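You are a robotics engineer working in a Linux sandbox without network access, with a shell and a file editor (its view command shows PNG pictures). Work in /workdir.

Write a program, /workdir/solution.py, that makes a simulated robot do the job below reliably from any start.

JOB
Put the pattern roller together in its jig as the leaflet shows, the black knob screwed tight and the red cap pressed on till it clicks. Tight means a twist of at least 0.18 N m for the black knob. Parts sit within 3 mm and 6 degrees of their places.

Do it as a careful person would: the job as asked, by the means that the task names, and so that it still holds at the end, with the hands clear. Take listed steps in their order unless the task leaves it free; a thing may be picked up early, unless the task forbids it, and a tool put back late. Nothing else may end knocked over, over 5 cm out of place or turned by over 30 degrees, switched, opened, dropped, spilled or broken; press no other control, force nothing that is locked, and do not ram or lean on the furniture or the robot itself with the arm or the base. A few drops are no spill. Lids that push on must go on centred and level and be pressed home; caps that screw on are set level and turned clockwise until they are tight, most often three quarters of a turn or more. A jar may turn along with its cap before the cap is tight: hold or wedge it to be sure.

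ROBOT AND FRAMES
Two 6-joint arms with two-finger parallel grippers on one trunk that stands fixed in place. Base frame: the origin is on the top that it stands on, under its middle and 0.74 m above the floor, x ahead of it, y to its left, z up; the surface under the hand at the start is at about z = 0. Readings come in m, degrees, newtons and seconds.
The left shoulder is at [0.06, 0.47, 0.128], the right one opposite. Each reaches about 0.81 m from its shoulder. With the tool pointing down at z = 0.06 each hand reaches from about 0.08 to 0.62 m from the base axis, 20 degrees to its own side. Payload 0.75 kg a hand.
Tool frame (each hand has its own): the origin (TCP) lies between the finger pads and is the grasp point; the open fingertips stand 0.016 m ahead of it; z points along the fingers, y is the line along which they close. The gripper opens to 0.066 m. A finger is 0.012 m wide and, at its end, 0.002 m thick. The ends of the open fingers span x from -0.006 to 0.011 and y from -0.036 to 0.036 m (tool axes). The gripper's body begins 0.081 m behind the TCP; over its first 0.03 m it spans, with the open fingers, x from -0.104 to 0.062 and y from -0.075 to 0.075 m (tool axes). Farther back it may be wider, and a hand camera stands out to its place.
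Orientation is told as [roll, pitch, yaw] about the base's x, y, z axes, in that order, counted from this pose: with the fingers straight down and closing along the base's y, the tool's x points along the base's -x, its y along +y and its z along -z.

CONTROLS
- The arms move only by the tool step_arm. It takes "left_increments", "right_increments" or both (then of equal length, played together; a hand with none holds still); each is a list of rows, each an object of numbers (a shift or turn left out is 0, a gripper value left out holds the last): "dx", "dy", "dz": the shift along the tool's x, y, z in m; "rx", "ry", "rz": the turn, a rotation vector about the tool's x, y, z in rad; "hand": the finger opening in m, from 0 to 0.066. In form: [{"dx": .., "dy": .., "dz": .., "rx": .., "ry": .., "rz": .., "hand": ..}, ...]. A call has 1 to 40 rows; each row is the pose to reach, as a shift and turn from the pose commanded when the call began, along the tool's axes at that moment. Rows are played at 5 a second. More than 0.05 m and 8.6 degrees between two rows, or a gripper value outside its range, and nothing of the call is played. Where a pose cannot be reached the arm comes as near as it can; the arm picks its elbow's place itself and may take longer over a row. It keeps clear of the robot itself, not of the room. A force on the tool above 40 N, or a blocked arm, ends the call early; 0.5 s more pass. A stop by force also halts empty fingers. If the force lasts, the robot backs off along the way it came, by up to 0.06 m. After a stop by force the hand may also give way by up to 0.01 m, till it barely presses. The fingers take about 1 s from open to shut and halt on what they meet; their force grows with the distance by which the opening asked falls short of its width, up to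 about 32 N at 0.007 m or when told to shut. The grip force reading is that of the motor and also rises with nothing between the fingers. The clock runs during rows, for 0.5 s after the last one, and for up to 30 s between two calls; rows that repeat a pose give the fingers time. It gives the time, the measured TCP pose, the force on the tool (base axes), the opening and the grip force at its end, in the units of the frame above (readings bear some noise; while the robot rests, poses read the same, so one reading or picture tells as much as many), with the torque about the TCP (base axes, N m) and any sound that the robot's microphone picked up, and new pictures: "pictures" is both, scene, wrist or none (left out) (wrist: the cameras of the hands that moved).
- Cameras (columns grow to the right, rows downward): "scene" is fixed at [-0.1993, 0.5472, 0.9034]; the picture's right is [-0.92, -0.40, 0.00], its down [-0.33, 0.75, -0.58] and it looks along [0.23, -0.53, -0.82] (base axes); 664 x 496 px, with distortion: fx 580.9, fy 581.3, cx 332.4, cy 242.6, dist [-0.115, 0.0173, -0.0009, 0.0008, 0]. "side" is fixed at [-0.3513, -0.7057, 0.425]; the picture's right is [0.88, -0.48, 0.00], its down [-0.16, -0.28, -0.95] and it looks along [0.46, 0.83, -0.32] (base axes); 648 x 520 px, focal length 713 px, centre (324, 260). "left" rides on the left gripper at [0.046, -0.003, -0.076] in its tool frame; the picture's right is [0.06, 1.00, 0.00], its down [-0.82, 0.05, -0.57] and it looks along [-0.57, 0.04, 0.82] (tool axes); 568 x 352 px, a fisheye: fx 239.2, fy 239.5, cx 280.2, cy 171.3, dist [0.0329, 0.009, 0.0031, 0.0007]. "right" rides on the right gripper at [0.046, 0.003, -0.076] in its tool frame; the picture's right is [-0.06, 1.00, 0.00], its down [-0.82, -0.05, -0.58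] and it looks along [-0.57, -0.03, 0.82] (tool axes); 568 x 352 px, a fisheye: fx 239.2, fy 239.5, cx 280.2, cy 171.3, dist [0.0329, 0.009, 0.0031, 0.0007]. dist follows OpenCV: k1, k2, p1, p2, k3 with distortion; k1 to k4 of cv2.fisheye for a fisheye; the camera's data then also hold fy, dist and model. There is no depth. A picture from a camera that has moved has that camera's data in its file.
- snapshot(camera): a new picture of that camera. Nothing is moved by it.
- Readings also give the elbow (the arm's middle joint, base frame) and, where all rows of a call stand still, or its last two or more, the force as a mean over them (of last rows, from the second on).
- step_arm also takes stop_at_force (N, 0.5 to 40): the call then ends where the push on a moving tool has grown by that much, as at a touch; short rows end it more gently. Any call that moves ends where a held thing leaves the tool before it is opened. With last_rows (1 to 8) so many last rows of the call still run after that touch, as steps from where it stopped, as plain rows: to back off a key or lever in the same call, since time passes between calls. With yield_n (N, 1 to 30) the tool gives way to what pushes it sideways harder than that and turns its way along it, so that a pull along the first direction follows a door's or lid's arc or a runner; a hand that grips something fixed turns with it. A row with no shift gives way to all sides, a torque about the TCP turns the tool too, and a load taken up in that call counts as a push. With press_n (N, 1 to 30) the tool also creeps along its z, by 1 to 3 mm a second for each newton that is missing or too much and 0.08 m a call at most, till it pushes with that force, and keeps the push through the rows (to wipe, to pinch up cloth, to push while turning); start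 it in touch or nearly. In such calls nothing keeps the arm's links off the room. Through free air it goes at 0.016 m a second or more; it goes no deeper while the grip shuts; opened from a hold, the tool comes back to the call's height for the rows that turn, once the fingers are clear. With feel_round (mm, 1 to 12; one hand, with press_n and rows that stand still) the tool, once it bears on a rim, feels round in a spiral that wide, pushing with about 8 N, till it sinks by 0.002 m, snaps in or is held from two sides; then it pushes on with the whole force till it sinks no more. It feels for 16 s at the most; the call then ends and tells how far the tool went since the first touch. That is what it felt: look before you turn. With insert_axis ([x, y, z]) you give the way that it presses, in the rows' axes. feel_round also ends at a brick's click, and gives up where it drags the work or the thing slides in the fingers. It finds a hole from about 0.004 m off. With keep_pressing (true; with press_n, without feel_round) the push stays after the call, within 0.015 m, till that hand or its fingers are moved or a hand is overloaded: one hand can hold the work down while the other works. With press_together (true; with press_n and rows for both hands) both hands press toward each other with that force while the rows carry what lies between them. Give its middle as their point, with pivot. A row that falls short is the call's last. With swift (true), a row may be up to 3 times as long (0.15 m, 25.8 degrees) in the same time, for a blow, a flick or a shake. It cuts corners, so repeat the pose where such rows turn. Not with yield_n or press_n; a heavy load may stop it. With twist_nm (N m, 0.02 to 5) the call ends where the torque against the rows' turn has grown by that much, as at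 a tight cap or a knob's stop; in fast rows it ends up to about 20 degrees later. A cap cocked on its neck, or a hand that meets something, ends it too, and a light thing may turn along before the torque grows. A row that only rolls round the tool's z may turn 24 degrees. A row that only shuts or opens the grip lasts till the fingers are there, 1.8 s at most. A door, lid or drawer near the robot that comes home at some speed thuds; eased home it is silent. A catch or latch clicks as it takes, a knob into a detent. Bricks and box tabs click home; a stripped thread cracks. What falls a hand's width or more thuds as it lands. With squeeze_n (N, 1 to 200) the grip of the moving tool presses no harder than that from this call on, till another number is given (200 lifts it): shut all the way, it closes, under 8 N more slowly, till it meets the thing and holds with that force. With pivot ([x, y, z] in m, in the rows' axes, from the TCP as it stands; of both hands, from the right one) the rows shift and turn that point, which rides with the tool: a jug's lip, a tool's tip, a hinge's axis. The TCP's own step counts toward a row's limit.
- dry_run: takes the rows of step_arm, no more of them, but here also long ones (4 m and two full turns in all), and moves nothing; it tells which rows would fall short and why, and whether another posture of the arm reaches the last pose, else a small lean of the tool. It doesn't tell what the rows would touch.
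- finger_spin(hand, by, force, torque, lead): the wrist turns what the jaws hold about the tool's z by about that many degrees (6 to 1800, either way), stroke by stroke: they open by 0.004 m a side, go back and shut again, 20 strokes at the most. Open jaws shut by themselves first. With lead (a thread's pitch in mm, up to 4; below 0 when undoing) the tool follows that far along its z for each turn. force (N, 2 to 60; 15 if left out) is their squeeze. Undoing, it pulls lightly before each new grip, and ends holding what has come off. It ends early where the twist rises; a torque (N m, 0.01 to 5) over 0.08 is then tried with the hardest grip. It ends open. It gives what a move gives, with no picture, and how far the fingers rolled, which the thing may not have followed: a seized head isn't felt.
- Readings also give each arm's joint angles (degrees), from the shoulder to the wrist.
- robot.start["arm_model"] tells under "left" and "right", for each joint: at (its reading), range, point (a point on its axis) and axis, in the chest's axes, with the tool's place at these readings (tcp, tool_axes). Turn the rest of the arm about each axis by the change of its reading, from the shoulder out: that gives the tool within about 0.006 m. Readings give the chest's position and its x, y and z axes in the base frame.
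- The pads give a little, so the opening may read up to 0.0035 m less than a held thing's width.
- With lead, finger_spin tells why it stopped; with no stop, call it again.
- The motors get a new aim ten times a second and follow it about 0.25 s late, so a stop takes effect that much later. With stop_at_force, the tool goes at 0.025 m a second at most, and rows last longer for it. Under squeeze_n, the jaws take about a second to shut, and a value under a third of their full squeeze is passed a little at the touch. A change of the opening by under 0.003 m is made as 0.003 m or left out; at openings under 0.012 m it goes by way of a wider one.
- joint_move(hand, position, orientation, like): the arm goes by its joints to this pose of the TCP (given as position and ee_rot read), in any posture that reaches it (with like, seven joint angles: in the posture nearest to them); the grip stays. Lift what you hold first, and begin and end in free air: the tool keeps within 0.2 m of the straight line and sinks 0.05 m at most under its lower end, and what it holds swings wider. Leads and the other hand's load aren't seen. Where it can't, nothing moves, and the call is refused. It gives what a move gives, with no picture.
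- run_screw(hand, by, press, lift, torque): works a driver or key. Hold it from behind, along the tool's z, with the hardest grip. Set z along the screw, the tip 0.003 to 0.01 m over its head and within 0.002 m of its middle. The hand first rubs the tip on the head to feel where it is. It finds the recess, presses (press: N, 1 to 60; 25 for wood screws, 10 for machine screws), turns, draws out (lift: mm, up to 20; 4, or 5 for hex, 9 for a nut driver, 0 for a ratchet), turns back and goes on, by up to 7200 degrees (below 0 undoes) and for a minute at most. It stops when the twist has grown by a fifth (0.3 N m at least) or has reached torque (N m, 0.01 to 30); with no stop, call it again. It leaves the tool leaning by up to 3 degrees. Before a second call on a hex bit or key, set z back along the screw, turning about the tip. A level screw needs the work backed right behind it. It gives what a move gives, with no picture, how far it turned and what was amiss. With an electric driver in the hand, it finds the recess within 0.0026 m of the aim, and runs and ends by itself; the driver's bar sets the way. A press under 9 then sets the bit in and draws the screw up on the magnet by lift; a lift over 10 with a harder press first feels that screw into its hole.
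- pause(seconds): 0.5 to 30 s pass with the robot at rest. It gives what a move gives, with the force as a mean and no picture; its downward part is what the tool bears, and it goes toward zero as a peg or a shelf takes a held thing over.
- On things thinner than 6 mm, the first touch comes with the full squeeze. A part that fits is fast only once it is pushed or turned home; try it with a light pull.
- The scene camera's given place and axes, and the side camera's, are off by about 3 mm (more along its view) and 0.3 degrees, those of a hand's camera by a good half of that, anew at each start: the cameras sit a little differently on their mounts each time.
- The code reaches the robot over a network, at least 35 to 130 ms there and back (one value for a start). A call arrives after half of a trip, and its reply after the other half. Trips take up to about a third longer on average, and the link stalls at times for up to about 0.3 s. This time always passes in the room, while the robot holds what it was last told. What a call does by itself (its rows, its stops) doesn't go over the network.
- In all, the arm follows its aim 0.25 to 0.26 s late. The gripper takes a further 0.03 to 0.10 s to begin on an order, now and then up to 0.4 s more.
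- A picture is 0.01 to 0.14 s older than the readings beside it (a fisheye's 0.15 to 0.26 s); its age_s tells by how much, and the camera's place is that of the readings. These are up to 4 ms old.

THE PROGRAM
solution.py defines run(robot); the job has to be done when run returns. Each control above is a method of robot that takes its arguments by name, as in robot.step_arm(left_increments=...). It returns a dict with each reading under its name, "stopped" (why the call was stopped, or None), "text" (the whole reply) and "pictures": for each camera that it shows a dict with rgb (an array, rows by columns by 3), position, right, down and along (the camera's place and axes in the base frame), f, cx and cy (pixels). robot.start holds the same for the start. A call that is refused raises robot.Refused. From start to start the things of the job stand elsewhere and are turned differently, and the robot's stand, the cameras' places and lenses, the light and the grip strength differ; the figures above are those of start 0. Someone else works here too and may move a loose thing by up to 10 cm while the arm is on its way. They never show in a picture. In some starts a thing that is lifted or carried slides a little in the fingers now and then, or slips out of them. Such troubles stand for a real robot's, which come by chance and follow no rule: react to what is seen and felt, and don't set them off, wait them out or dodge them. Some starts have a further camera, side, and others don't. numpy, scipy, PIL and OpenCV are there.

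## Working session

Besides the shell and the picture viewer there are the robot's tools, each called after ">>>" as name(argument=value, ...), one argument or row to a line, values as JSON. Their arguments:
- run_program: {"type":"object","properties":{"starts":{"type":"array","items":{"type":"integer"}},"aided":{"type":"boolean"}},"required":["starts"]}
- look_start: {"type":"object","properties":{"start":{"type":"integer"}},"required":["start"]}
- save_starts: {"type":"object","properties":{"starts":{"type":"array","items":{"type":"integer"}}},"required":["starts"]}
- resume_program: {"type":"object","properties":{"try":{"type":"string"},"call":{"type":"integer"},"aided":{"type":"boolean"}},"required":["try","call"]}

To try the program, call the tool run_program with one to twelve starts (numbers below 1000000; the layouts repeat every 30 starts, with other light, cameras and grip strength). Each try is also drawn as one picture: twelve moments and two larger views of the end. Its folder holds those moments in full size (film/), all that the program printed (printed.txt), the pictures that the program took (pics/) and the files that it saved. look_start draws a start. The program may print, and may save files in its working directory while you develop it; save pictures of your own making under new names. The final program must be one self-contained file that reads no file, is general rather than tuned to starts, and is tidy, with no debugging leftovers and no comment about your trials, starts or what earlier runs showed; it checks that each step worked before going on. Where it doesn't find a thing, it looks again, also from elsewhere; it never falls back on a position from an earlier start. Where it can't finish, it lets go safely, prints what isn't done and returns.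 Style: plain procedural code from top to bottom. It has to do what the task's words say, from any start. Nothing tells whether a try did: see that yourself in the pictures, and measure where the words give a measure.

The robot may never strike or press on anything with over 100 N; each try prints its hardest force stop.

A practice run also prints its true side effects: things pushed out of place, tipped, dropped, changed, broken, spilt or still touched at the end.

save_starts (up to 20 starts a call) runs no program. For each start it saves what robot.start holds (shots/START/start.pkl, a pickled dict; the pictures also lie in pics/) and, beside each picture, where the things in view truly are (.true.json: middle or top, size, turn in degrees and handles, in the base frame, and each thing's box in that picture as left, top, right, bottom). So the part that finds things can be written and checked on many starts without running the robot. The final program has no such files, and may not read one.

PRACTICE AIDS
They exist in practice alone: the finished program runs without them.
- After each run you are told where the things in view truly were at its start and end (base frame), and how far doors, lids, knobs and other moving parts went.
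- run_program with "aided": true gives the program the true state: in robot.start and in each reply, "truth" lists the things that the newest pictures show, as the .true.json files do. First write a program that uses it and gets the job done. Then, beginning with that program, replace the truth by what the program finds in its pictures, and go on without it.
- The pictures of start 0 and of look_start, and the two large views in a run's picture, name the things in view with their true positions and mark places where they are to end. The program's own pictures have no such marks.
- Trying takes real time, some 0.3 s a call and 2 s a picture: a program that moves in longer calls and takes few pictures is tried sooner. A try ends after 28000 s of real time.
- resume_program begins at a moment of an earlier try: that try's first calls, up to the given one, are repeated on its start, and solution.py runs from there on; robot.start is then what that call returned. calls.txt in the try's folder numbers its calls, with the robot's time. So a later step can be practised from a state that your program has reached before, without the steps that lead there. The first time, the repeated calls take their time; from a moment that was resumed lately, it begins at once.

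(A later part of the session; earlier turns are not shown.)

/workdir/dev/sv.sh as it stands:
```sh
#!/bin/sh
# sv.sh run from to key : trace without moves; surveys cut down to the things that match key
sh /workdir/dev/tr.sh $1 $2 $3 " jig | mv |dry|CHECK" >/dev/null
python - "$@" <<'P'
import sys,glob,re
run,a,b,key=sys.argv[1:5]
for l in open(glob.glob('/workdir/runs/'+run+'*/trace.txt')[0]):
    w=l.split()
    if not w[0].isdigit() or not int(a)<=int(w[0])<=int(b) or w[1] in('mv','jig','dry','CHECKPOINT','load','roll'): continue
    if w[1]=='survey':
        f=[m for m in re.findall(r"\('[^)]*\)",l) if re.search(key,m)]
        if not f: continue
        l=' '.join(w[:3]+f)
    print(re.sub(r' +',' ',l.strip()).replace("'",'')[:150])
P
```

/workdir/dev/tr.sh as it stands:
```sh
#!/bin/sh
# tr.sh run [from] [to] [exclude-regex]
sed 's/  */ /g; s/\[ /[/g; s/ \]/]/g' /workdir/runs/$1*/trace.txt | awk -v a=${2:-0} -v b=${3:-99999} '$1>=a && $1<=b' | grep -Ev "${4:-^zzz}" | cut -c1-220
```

```bash
cd /workdir && cat src/70_find.py src/80_work.py src/85_fasten.py src/90_run.py
```

```text
# ---------------------------------------------------------------- finding the jig and the parts

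# Spots from which a hand looks over its side of the table: ahead, to that side, and the tool's pitch.
LOOKOUTS = ((0.1, 0.24, 10), (0, 0.19, 8), (0, 0.28, 12), (0.2, 0.27, 10), (0.13, 0.06, 0), (0.21, 0.1, 0),
            (0.22, 0.31, 20))

# Views of the jig: ahead of it, to the hand's own side of it, height, and the tool's pitch and swing.
JIG_VIEWS = ((0.02, 0.05, 0.19, 15, 30), (0, 0.05, 0.2, -12, -30), (0, 0.04, 0.165, 0, 0), (0.015, 0.11, 0.23, 5, 0))


def find_jig(arm):
    """Finds the jig, then views it from several sides, which tells where the hand truly is."""
    for x, y in ((0.14, 0.11), (0.18, 0.2), (0.2, 0.05), (0.12, 0.25)):
        view = look_from(arm, *route_to(arm, aloft(arm, hand_at(arm, (x, y * arm.sign + 0.03, 0.23), 5))))
        if not discover_jig(arm, view, np.array([x, (y - 0.11) * arm.sign, TABLE]), 0.2):
            continue
        middle, seen = jig_pose(arm)[:3, 3], 0
        for dx, dy, z, pitch, swing in JIG_VIEWS:
            spot = aloft(arm, hand_at(arm, middle + (dx, dy * arm.sign, z), pitch, swing))
            if joints_for(arm, [spot]):
                view = look_from(arm, spot)
                seen += track_jig(arm, view) if seen else fix_jig(arm, view)
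        if seen >= 2:
            return
    raise Setback('the jig is not to be found')


def same_sight(eye, one, other):
    """Whether two findings lie on one line of sight, so that only one of them can be true."""
    rays = [carry(thing.pose, (0, 0, thing.sort.height)) - eye for thing in (one, other)]
    angle = norm(rays[0] / norm(rays[0]) - rays[1] / norm(rays[1]))
    return angle < max(thing.sort.width / 2.5 / norm(ray) for thing, ray in zip((one, other), rays))


def over_jig(arm, where):
    return all(np.abs((inv(jig_pose(arm)) @ where)[:2, 3]) < KINDS['jig'].face[0][0, :2])


def survey(arm, step, spot, pitch, thorough):
    """Looks at the table round a spot and notes the loose parts there; if thorough, the step's part in any pose."""
    view = look_from(arm, *route_to(arm, hand_at(arm, (*spot, 0.18), pitch)), hand=OPEN)
    names = sorted({waiting.name for waiting in arm.to_do})
    sought = [(KINDS[name], BATTENS if name == 'side plate' else BOARD) for name in names]
    if thorough:
        sought += product(filter(None, (step.sort, step.sort.fallen)), (TABLE, BOARD, JIG_TOP))
    things = [thing for sort, support in sought for thing in locate(arm, view, sort, (*spot, support), 0.15)
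              if thing.merit > 0.5 and thing.pose[0, 3] < FRONT and over_jig(arm, thing.pose) == (support == JIG_TOP)]
    camera, arm.around = camera_pose(arm), []
    for thing in sorted(things, key=lambda thing: 0.1 * (thing.sort is step.sort.fallen) - thing.merit):
        if not any(same_sight(camera[:3, 3], thing, other) for other in arm.around):
            arm.around.append(thing)
    xs, ys = np.arange(-0.02, FRONT - 0.01, 0.002), np.arange(0.07, 0.36, 0.002) * arm.sign
    arm.bare = bare_spots(view, camera, xs, ys)


def lookouts(arms, step):
    """Arm, spot and pitch for each look for a part: where it was last left, on its own side, then elsewhere."""
    home = arms[step.side]
    spots = [(home, (0.11, 0.26 if home.sign > 0 else -0.18), 16)]
    if step.left_at is not None:
        x, y = step.left_at[:2, 3]
        seeker = arms['left' if y > 0 else 'right']
        spots.insert(0, (seeker, (np.clip(x, 0, 0.24), np.clip(abs(y) - 0.03, 0.15, 0.28) * seeker.sign), 12))
    for seeker in (home, home.other):
        spots += [(seeker, (x, y * seeker.sign), pitch) for x, y, pitch in LOOKOUTS]
    return spots


def may_be(step, thing, merit):
    """Whether a finding is good enough to be the step's part, and is not where that was twice missed from close by."""
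    misses = sum(norm(thing.pose[:2, 3] - place) < 8 * MM for place in step.misses)
    return (thing.sort is step.sort or thing.sort is step.sort.fallen) and thing.merit > merit and misses < 2


def sightings(arms, step):
    """Looks for a loose part from one spot after the other, twice round. Yields the arm and the thing that it sees."""
    alike = sum(name == step.name for name, *_ in LEAFLET)
    for merit in (0.7, 0.5):
        for number, (seeker, spot, pitch) in enumerate(lookouts(arms, step)):
            take_over(seeker)
            survey(seeker, step, spot, pitch, thorough=number or step.setbacks or step.left_at is not None)
            things = [thing for thing in seeker.around if may_be(step, thing, merit)][:alike]
            if things:
                yield seeker, max(things, key=lambda thing: facing_base(seeker, thing.pose)[0])


def take_over(arm):
    """Gives this arm the room over the jig."""
    park(arm.other)
    arm.busy, arm.other.busy = True, False
    rise(arm)
    if arm.jig is None:
        find_jig(arm)


# ---------------------------------------------------------------- taking a part and putting it on its pin

def view_part(arm, step, route, gap):
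    """Moves on toward the part and looks at it again."""
    if not track_part(arm, look_from(arm, *route, hand=gap)):
        step.misses.append(part_pose(arm)[:2, 3])
        raise Setback('it is not where it was seen')


def draw_out(arm, step):
    """Sets the shut fingers on a flat part that stands too near the arm's own base, and draws it out into the open.

    Where they cannot reach its top, they draw the board that it stands on a little way instead.
    """
    def on_top(back, lift, pitch=24):
        stand = part_pose(arm)
        _, inward, swing = facing_base(arm, stand)
        tool = hand_at(arm, (0, 0, 0), pitch, swing)
        tool[:3, 3] = stand[:3, 3] + (*-back * inward, step.sort.height + lift) - carry(tool, CORNER)
        return tool

    radius, margin = step.sort.width / 2, (2.5 + step.setbacks) * MM
    before, gap = radius + 14 * MM, min(OPEN, 2 * radius + 16 * MM)
    view_part(arm, step, [aloft(arm), aloft(arm, on_top(before, 0)), on_top(before, 0.04)], gap)
    view_part(arm, step, [on_top(before, 0.009)], gap)
    rest_part(arm, [TABLE, BOARD])
    level, length = 0.0, max(0.02, 0.15 - facing_base(arm, part_pose(arm))[0])
    for pitch, back in ((28, 0.35 * radius), (32, 0.6 * radius)):
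        if in_reach(arm, [on_top(back - margin, lift, pitch) for lift in (5 * MM, -3 * MM)]):
            break
    else:
        pitch, back, level, length = 28, before, -step.sort.height, min(0.022, arm.board_leeway)
        arm.board_leeway -= length
    ready = on_top(back, level + 4 * MM, pitch)
    move(arm, on_top(before - 2 * MM, 6 * MM, pitch), ready, stride=0.005, hand=0)
    settle(arm, ready, CORNER, 1.2 * MM)
    lift = touch_down(arm, on_top(back, 0, pitch), CORNER, level + np.arange(1, -6, -1) * MM)
    move(arm, on_top(back + length, lift, pitch), stride=0.005, free=False)
    move(arm, on_top(back + length, 0.015), stride=0.008, free=False)
    rise(arm)


def take_hold(arm, sort, rows):
    """Shuts the fingers for so many rows, and checks that they have halted at the part's width."""
    set_fingers(arm, 0, rows)
    if not -4.5 * MM < arm.gap - sort.width < 2.5 * MM:
        raise Setback('the fingers did not close on it')


def pick(arm, step, plan):
    """Closes in on a part, looking again on the way, grips it and lifts it clear of what it stood on."""
    sort = arm.part_sort
    over = sort.height - grasp_depth(step, sort, plan.stand)

    def grasp(lift=0.0):
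        stand = part_pose(arm)
        turned = wrap(yaw_of(stand) - yaw_of(plan.stand)) / DEG if sort.period else 0.0
        return shift(z=lift) @ grasp_pose(arm, step, stand, plan.pitch, plan.swing + turned)

    first = plan.aside @ grasp(over + 0.045)
    view_part(arm, step, route_to(arm, aloft(arm, first)) + [first], plan.gap)
    view_part(arm, step, [grasp(over + 0.035), grasp(over + 0.014)], plan.gap)
    rest_part(arm, [TABLE, BOARD, JIG_TOP] + [BATTENS] * (step.name == 'side plate'))
    move(arm, grasp(over + 0.004), stride=0.01)
    settle(arm, grasp(over + 0.004), HOLD[:3, 3], 1.2 * MM)
    move(arm, grasp(2.5 * MM), stride=0.01)
    for _ in range(3):
        if arm.borne:  # the fingertips stand on the board, so the part is higher than it seemed
            arm.state[PART.start + 2] += miss_of(arm, grasp(), HOLD[:3, 3])[0][2] + 2 * MM
        move(arm, grasp(), stride=0.01)
        settle(arm, grasp(), HOLD[:3, 3], 0.9 * MM, 1.0)
        if not arm.borne:
            break
    take_hold(arm, sort, 7)

    step.left_at = part_pose(arm)
    held = inv(tool_pose(arm)) @ step.left_at
    held[1, 3] = 0
    doubt = spread(0.6, 0.6, 0.5, 0.7, 0.7, 1.5 if sort.period else 0.01)
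    arm.load = SimpleNamespace(sort=sort, pose=held, doubt=doubt, gap=arm.gap, opening=plan.gap,
                               yaw=plan.onward.yaw, origin=step.left_at, setbacks=0)
    if not see_load(arm, look_from(arm, shift(z=0.035) @ tool_pose(arm), stride=0.012)):
        raise Setback('it does not show between the fingers')


def aim(arm, step, z, offset=(0, 0, 0)):
    """The tool pose that holds the load upright over its pin, with its foot at this height."""
    where = shift(offset[0], step.y + offset[1], z, arm.load.yaw + offset[2])
    return jig_pose(arm) @ where @ inv(arm.load.pose)


def foot_height(arm):
    """The height of the load's foot in the jig's frame."""
    return (inv(jig_pose(arm)) @ tool_pose(arm) @ arm.load.pose)[2, 3]


def lower(arm, step, goal, stride, offset=(0, 0, 0)):
    """Lowers the load till its foot is at the goal or something bears it. Tells whether it got there."""
    height = asked = foot_height(arm)
    while height > goal + 0.6 * MM:
        drop = min(stride, height - goal + 1.5 * MM)
        asked -= drop
        move(arm, aim(arm, step, asked, offset), stride=0.005, free=False)
        before, height = height, foot_height(arm)
        if before - height < 0.3 * drop and height - asked > 5 * MM:
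            break
    return height < goal + 2 * MM


def sight(arm, view, pushes=(0.2, 6)):
    """Measures the load and the jig in one view."""
    if not see_load(arm, view):
        raise Setback('it does not show between the fingers')
    return track_jig(arm, view, pushes)


def bring(arm, step):
    """Carries the load over its pin, keeping away from the trunk. Where it hides the jig, looks from beside it."""
    for x, y in ((0, 0), (0.05, 0.02), (0, 0.06)):
        spot = shift(x, y * arm.sign) @ aim(arm, step, TRAVEL)
        if joints_for(arm, [spot]) and sight(arm, look_from(arm, *route_to(arm, spot)), (1.5, 6)):
            break
    else:
        find_jig(arm)
    if x or y:
        sight(arm, look_from(arm, aim(arm, step, TRAVEL)))


def enter(arm, step):
    """Gets the load's hole over the tip of its pin. Where it bears on the tip, it is lifted and tried anew."""
    twist = 3 * DEG * (step.sort.period == 90 * DEG)
    stack = wrap(yaw_of(arm.placed[-1].pose), np.pi / 2) if step.name.endswith('ring') else 0.0
    for x, y, yaw in ((0, 0, 0), (0, 0, 0), (0, 1, 1), (0, -1, -1), (1, 0, 2), (-1, 0, -2), (0, 2, 0), (0, -2, 0)):
        offset = (x * MM, y * MM, stack + yaw * twist)
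        sight(arm, look_from(arm, aim(arm, step, step.entry + 9 * MM, offset), stride=0.012), (0.5, 6))
        start = aim(arm, step, step.entry + 2.5 * MM, offset)
        move(arm, start, stride=0.005)
        settle(arm, start, arm.load.pose[:3, 3], 0.55 * MM)
        lower(arm, step, step.entry - 7 * MM, 3 * MM, offset)
        if foot_height(arm) < step.entry - (-0.5 if step.name == 'knob' else 5) * MM:
            return
        move(arm, aim(arm, step, step.entry + 4 * MM, offset), stride=0.005, free=False)
    raise Setback('it does not go on its pin')


def push_down(arm, step):
    """Slides the load down its pin to its seat, or as far as it goes."""
    for offset in ((0, 0, 0), (0.7 * MM, 0, 0), (-0.7 * MM, 0, 0)):
        if lower(arm, step, step.seat, 8 * MM, offset):
            return
        sight(arm, look_from(arm, aim(arm, step, foot_height(arm) - 1 * MM), free=False))
        if foot_height(arm) < step.seat + 3.5 * MM:
            return


def let_go(arm):
    """Opens the fingers a little and rises straight up."""
    opening, arm.load = arm.load.opening, None
    set_fingers(arm, opening, 4)
    return look_from(arm, shift(z=0.012) @ aloft(arm), stride=0.015)


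def put_on(arm, step):
    """Takes the load to its pin and down to its seat. Gives the view from above when it has been let go."""
    bring(arm, step)
    enter(arm, step)
    if step.name == 'knob':
        roll(arm, 90 * DEG, 10 * DEG, twist_nm=0.15)
    else:
        push_down(arm, step)
    return let_go(arm)


def put_back(arm):
    """Takes the load back to where it stood, and lets go of it there."""
    tool = arm.load.origin @ inv(arm.load.pose)
    move(arm, *route_to(arm, aloft(arm, tool)), shift(z=0.02) @ tool)
    settle(arm, shift(z=0.02) @ tool, arm.load.pose[:3, 3], 0.8 * MM)
    touch_down(arm, tool, arm.load.pose[:3, 3], np.arange(8, -11, -2) * MM)
    let_go(arm)


def set_right(arm, step, plan):
    """Takes a part that lies on its side and sets it on a bare spot, upright if that can be done at once."""
    pick(arm, step, plan)
    arm.load.origin = step.left_at = plan.onward.goal
    put_back(arm)


def see_placed(arm, step, view):
    """The part's pose in the jig's frame if the view shows it on its seat, else None."""
    seated = shift(0, step.y, step.seat)
    track_jig(arm, view, (1.5, 6), [(step.sort.shape, inv(camera_pose(arm)) @ jig_pose(arm) @ seated)])
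    seen = inv(camera_pose(arm)) @ jig_pose(arm)
    doubt = spread(0.5, 0.5, 2.5, 0.7, 0.7, 4 if step.sort.period == 90 * DEG else 0.3)
    result = fit(view, step.sort.shape, seen @ seated, doubt, jig_screens(arm))
    where = inv(seen) @ result.pose
    leeway = 2.5 * MM + 2 * np.sqrt(range_doubt(step.sort, result.pose)[2, 2])
    return where if merit_of(view, step.sort, result) > 0.45 and abs(where[2, 3] - step.seat) < leeway else None


def over_pin(arm, step, height, pitch, point=HOLD[:3, 3]):
    """The tool pose that has a point of the tool at this height over the step's pin."""
    tool = hand_at(arm, (0, 0, 0), pitch)
    tool[:3, 3] = carry(jig_pose(arm), (0, step.y, height)) - carry(tool, point)
    return tool


def pitch_for_pin(arm, step):
    """The least pitch with which the hand reaches the step's pin."""
    for pitch in PITCHES:
        if joints_for(arm, [over_pin(arm, step, height, pitch) for height in (TRAVEL + 0.02, step.seat)]):
            return pitch
    raise Setback('its pin is out of reach')


def check_placed(arm, step, view=None):
    """The part's pose in the jig's frame if it is on its seat, else None. Looks from more than one side."""
    where = see_placed(arm, step, view) if view else None
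    for x, y in ((0, 0), (0.03, 0.02), (-0.01, 0.04)):
        if where is None:
            spot = shift(x, y * arm.sign) @ over_pin(arm, step, TRAVEL + 0.015, pitch_for_pin(arm, step))
            where = see_placed(arm, step, look_from(arm, *route_to(arm, spot), hand=OPEN))
    return where


# ---------------------------------------------------------------- fastening the cap and the knob

def straddle(arm, step, height, pitch, point):
    """Lowers the open fingers round the part that sits on its pin. Gives their opening."""
    opening = step.sort.width + 12 * MM
    above, down = (over_pin(arm, step, z, pitch, point) for z in (TRAVEL + 0.005, height))
    move(arm, *route_to(arm, above), hand=opening)
    move(arm, shift(z=3 * MM) @ down, down, stride=0.01)
    settle(arm, down, point, 0.7 * MM, 1.0)
    return opening


def clicked(arm):
    return 'snap' in arm.heard or 'click' in arm.heard


def press_cap(arm, step):
    """Grips the cap on the axle and bears down on it, harder and harder, till it clicks, and then once more."""
    pitch, height = pitch_for_pin(arm, step), step.seat + 6.5 * MM
    opening = straddle(arm, step, height, pitch, HOLD[:3, 3])
    take_hold(arm, step.sort, 1)
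    for beyond in np.arange(4, 26, 3) * MM:
        home = clicked(arm)
        move(arm, over_pin(arm, step, height - beyond, pitch), stride=0.002, free=False)
        if home:
            break
    move(arm, over_pin(arm, step, height, pitch), stride=0.005, free=False)
    set_fingers(arm, opening, 4)
    rise(arm)
    if not clicked(arm):
        raise Setback('it did not click')


def tighten_knob(arm, step):
    """Turns the knob clockwise stroke by stroke, at last in small steps, till the twist has twice shown it tight.

    The wrist's own friction is in the torque reading, so what that reads in the easy strokes is taken off.
    """
    opening, torque = straddle(arm, step, step.seat + 2.5 * MM, 0, (0, 0, HOLD[2, 3])), arm.side + '_torque'
    first = arm.joints[5] - 20 * DEG
    last = min(first + 160 * DEG, arm.limits[5, 1] - 15 * DEG)
    idle, firm = [max(0.05, roll(arm, 20 * DEG, 10 * DEG)[torque][2])], 0
    for _ in range(24):
        roll(arm, first - arm.joints[5], 23 * DEG, hand=opening)
        take_hold(arm, step.sort, 1)
        reply = roll(arm, last - arm.joints[5], 12 * DEG, twist_nm=0.15)
        if not reply['stopped'] and reply[torque][2] < np.median(idle) + 0.1:
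            idle.append(reply[torque][2])
            continue
        while firm < 2 and arm.joints[5] < last + 8 * DEG:
            firm += roll(arm, 4 * DEG, 2 * DEG)[torque][2] >= np.median(idle) + TIGHT
        if firm == 2:
            break
    roll(arm, -1 * DEG, 1 * DEG)
    set_fingers(arm, opening, 4)
    rise(arm)
    move(arm, over_pin(arm, step, TRAVEL + 0.015, 0))
    if firm < 2:
        raise Setback('it does not get tight')


# ---------------------------------------------------------------- the job

def fetch(arms, step):
    """Finds the step's part and takes it up. Gives the arm that holds it."""
    for _ in range(4):
        for arm, thing in sightings(arms, step):
            follow_part(arm, thing)
            distance = facing_base(arm, thing.pose)[0]
            plan = plan_grasp(arm, step, thing.pose) if distance > 0.12 else None
            if plan and thing.sort.standing is None:
                pick(arm, step, plan)
                return arm
            if plan:
                set_right(arm, step, plan)
                break
            if distance < 0.145 and step.sort.height < step.sort.width:
                draw_out(arm, step)
                break
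        else:
            raise Setback('it is nowhere to be had')
    raise Setback('it cannot be brought within reach')


def recover(arm):
    """Gets a hand into free air after a setback: with its load the first time, else empty."""
    if not holds(arm):
        arm.load = None
        set_fingers(arm, min(OPEN, arm.gap + 10 * MM), 4)
    rise(arm)
    if arm.load:
        arm.load.setbacks += 1
        if arm.load.setbacks > 1 or arm.load.sort.standing is not None:
            put_back(arm)


def seat(arms, step):
    """One try at getting the step's part on its seat. Gives the arm that saw it there, and the part's pose."""
    arm = next((arm for arm in arms.values() if arm.load), None)
    if arm is None and step.carrier:
        take_over(step.carrier)
        where = check_placed(step.carrier, step)
        if where is not None:
            return step.carrier, where
        step.carrier = None
    arm = step.carrier = arm or fetch(arms, step)
    arm.heard = ''
    where = check_placed(arm, step, put_on(arm, step))
    if where is None:
        raise Setback('it does not show on its seat')
    return arm, where


def do_step(arms, step):
    """Tries a step of the leaflet till it has worked. Tells whether it did."""
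    while step.setbacks < 10:
        try:
            for arm in arms.values():
                if step.setbacks and arm.busy:
                    recover(arm)
            arm, where = seat(arms, step)
            if step.name == 'red cap':
                press_cap(arm, step)
            if step.name == 'knob':
                tighten_knob(arm, step)
            arm.placed.append(SimpleNamespace(sort=step.sort, pose=shift(0, step.y, step.seat, yaw_of(where))))
            return True
        except TROUBLE as setback:
            print(f'{step.name}: {setback}')
            step.setbacks += 1
    return False


def clear_hands(arms):
    """Sets down whatever is still held, and takes both hands away from the work."""
    for arm in sorted(arms.values(), key=lambda arm: not arm.busy):
        for _ in range(3):
            try:
                if arm.busy:
                    recover(arm)
                if arm.load:
                    put_back(arm)
                park(arm)
                break
            except TROUBLE as setback:
                print(f'{arm.side} hand: {setback}')


def run(robot):
    arms = {side: ready_arm(robot, side) for side in ('left', 'right')}
    to_do = [SimpleNamespace(name=name, sort=KINDS[name], side=side, y=y * MM, entry=entry * MM, seat=seat * MM,
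                             depth=depth * MM, misses=[], setbacks=0, carrier=None, left_at=None)
             for name, side, y, entry, seat, depth in LEAFLET]
    placed = []
    for arm, other in zip(arms.values(), reversed(arms.values())):
        arm.other, arm.placed, arm.to_do = other, placed, to_do
    while to_do and do_step(arms, to_do[0]):
        to_do.pop(0)
    clear_hands(arms)
    if to_do:
        print('Not done:', ', '.join(step.name for step in to_do))
    else:
        print('The roller is put together.')
```

```bash
cd /workdir && ls runs | tail -14; sh dev/sv.sh 035_start132 195 275 collar 2>&1 | head -90; cat runs/035_start132/printed.txt | tail -40
```

```text
034_start123
034_start124
035_start109
035_start118
035_start125
035_start126
035_start127
035_start128
035_start129
035_start130
035_start131
035_start132
035_start148
035_start149
195 survey 39 (collar, [69, 349, 7], 0.85)
196 plan {pitch: 24.0, swing: 6.539, gap: 0.035} [30.5 -5.8] False
197 part True 0.93/64 [ 68.9 349.5 8. -0.1 -0.1 0. ]
198 part True 0.99/101 [ 68.6 349.6 6.9 -0.1 -0.1 0. ]
206 TEXT step_arm stopped in row 6 (left hand): the held thing left the tool; the commanded pose is now the measured one [stopped in row 6 (left hand)
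206 PRINT collar: stopped in row 6 (left hand): the held thing left the tool; the commanded pose is now the measured one
210 survey 30 (collar, [67, 350, 0], 0.86)
211 plan {pitch: 24.0, swing: 6.118, gap: 0.035} [30.4 -6.1] False
212 part True 0.97/69 [ 67.6 348.8 6.7 0. -0.1 0. ]
213 part True 1.00/102 [ 67.6 348.7 6.7 0. -0.1 0. ]
221 TEXT step_arm stopped in row 21 (left hand): the held thing left the tool; the commanded pose is now the measured one [heard: thud, stopped in row
221 PRINT collar: stopped in row 21 (left hand): the held thing left the tool; the commanded pose is now the measured one
224 PLACED collar False 0.53/40 [ 0.2 56.8 89.4 0.1 0.1 0. ]
225 PLACED collar False 0.50/34 [ 0.2 57. 89.4 0.1 0. -0. ]
226 PLACED collar False 0.54/36 [ 0. 56.9 91. 0.2 0.1 0. ]
227 survey 34 (collar, [88, 145, 0], 0.86)
228 plan {pitch: -10.0, swing: -15.0, gap: 0.035} [30.6 -5.4] False
229 part True 0.87/94 [ 87.7 144.1 -0.4 -0. 0.1 -0. ]
230 part True 0.76/82 [ 87.7 144.1 -0.2 0. 0. -0. ]
252 PLACED collar True 0.80/75 [-0.1 57.9 96.6 -0.3 -0.1 -0. ]
252 STEP grip
256 plan {pitch: 0.0, swing: 0.0, gap: 0.04} [31. -2.] False
257 part True 0.93/152 [ 120.9 -284.1 10.7 -0.2 -0.3 0. ]
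258 part True 0.90/161 [ 120.5 -284.3 10.6 -0.1 -0.2 0. ]
206 collar: stopped in row 6 (left hand): the held thing left the tool; the commanded pose is now the measured one
221 collar: stopped in row 21 (left hand): the held thing left the tool; the commanded pose is now the measured one
456 The roller is put together.
```

```bash
cd /workdir && cat src/[0-9]*.py > solution.py && awk 'length>120' solution.py | wc -l && python -m pyflakes solution.py 2>&1 | head; grep -n -B3 '^# -----' solution.py | head -80; grep -n "open(\|pickle\|truth\|imwrite" solution.py; wc solution.py
```

```text
0
python3.13: No module named pyflakes
54-TROUBLE = (Setback, ValueError, cv2.error)  # also what the arithmetic raises on a picture that makes no sense
55-
56-
57:# ---------------------------------------------------------------- poses and arm kinematics
--
143-    return inverse(arm, target, wrap(joints))
144-
145-
146:# ---------------------------------------------------------------- shapes of the things
--
348-CORNER = np.array([-1.2, 0, 16.2]) * MM  # the corner of the fingertips that is lowest when the tool leans inward
349-
350-
351:# ---------------------------------------------------------------- fitting shapes to pictures
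--
558-    return result.share * float(likeness(np.median(tones, 0), sort)) ** 0.25
559-
560-
561:# ---------------------------------------------------------------- where hand, jig and part truly are
--
811-    return True
812-
813-
814:# ---------------------------------------------------------------- moving
--
1061-    return arm
1062-
1063-
1064:# ---------------------------------------------------------------- choosing how to hold a part
--
1219-    return None
1220-
1221-
1222:# ---------------------------------------------------------------- finding the jig and the parts
--
1314-        find_jig(arm)
1315-
1316-
1317:# ---------------------------------------------------------------- taking a part and putting it on its pin
--
1540-    return where
1541-
1542-
1543:# ---------------------------------------------------------------- fastening the cap and the knob
--
1601-        raise Setback('it does not get tight')
1602-
1603-
1604:# ---------------------------------------------------------------- the job
4:how the joint readings differ from the truth. Each part is then found, gripped, measured between the fingers,
 1705 10836 80984 solution.py
```

```bash
cd /workdir; ls runs/035_start132 runs/035_start132/film; sed -n 330,350p solution.py
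```

```text
runs/035_start132:
calls.txt
film
film.png
fits.pkl
log.pkl
pics
printed.txt
solution.py
state_107.pkl
state_132.pkl
state_157.pkl
state_181.pkl
state_252.pkl
state_283.pkl
state_319.pkl
state_342.pkl
state_378.pkl
state_41.pkl
state_454.pkl
state_80.pkl
trace.txt

runs/035_start132/film:
00_0s.png
01_42s.png
02_67s.png
03_109s.png
04_157s.png
05_222s.png
06_276s.png
07_385s.png
08_531s.png
09_689s.png
10_767s.png
11_887s.png
                                 lathed([(13, 7), (13, 64)]), lathed([(8, 0), (8, 7)], creases=())),
        'side plate': kind(joined(solid([oblong(18, 75, 0), plate[0]]), *(hole(loop, BRIGHTER) for loop in plate[1:])),
                           plate, 36, 6, (0, 0, 0.3), (0.12, 0.12, 1.0), 360, 180),
        'red cap': round_kind([(8.55, 0.8), (8.7, 14.2)], 0, (0.8, -0.12, -0.2), (0.3, 0.18, 0.8)),
        'knob': round_kind([(15.7, 5.2), (15.7, 15.7), (14, 18)], 4.1, (0, 0, -0.6), (0.15, 0.15, 0.9)),
    }
    kinds['ink roller'].width = 26 * MM
    kinds['collar'].looks.append(((0.03, -0.15, 0.55), (0.1, 0.25, 0.25)))  # brass that mirrors a lamp
    for name in ('blue ring', 'orange ring', 'teal ring', 'red ring', 'side plate', 'knob'):
        kinds[name].fallen = askew_kind(kinds[name])
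    kinds['core'].fallen = lying_kind(kinds['core'], 56, (0.02, -0.04, 0.4), (0.1, 0.1, 0.4))
    kinds['grip'].fallen = lying_kind(kinds['grip'], 70, (0.26, -0.38, -0.1), (0.1, 0.13, 0.5))
    kinds['ink roller'].fallen = lying_kind(kinds['ink roller'], 57, (-0.08, 0.3, -0.8), (0.12, 0.15, 0.6))
    return kinds


KINDS = all_kinds()
HOLD = shift(3.75 * MM, 0, 16 * MM)  # the point of the tool where the fingertips bear on a part
CORNER = np.array([-1.2, 0, 16.2]) * MM  # the corner of the fingertips that is lowest when the tool leans inward
```

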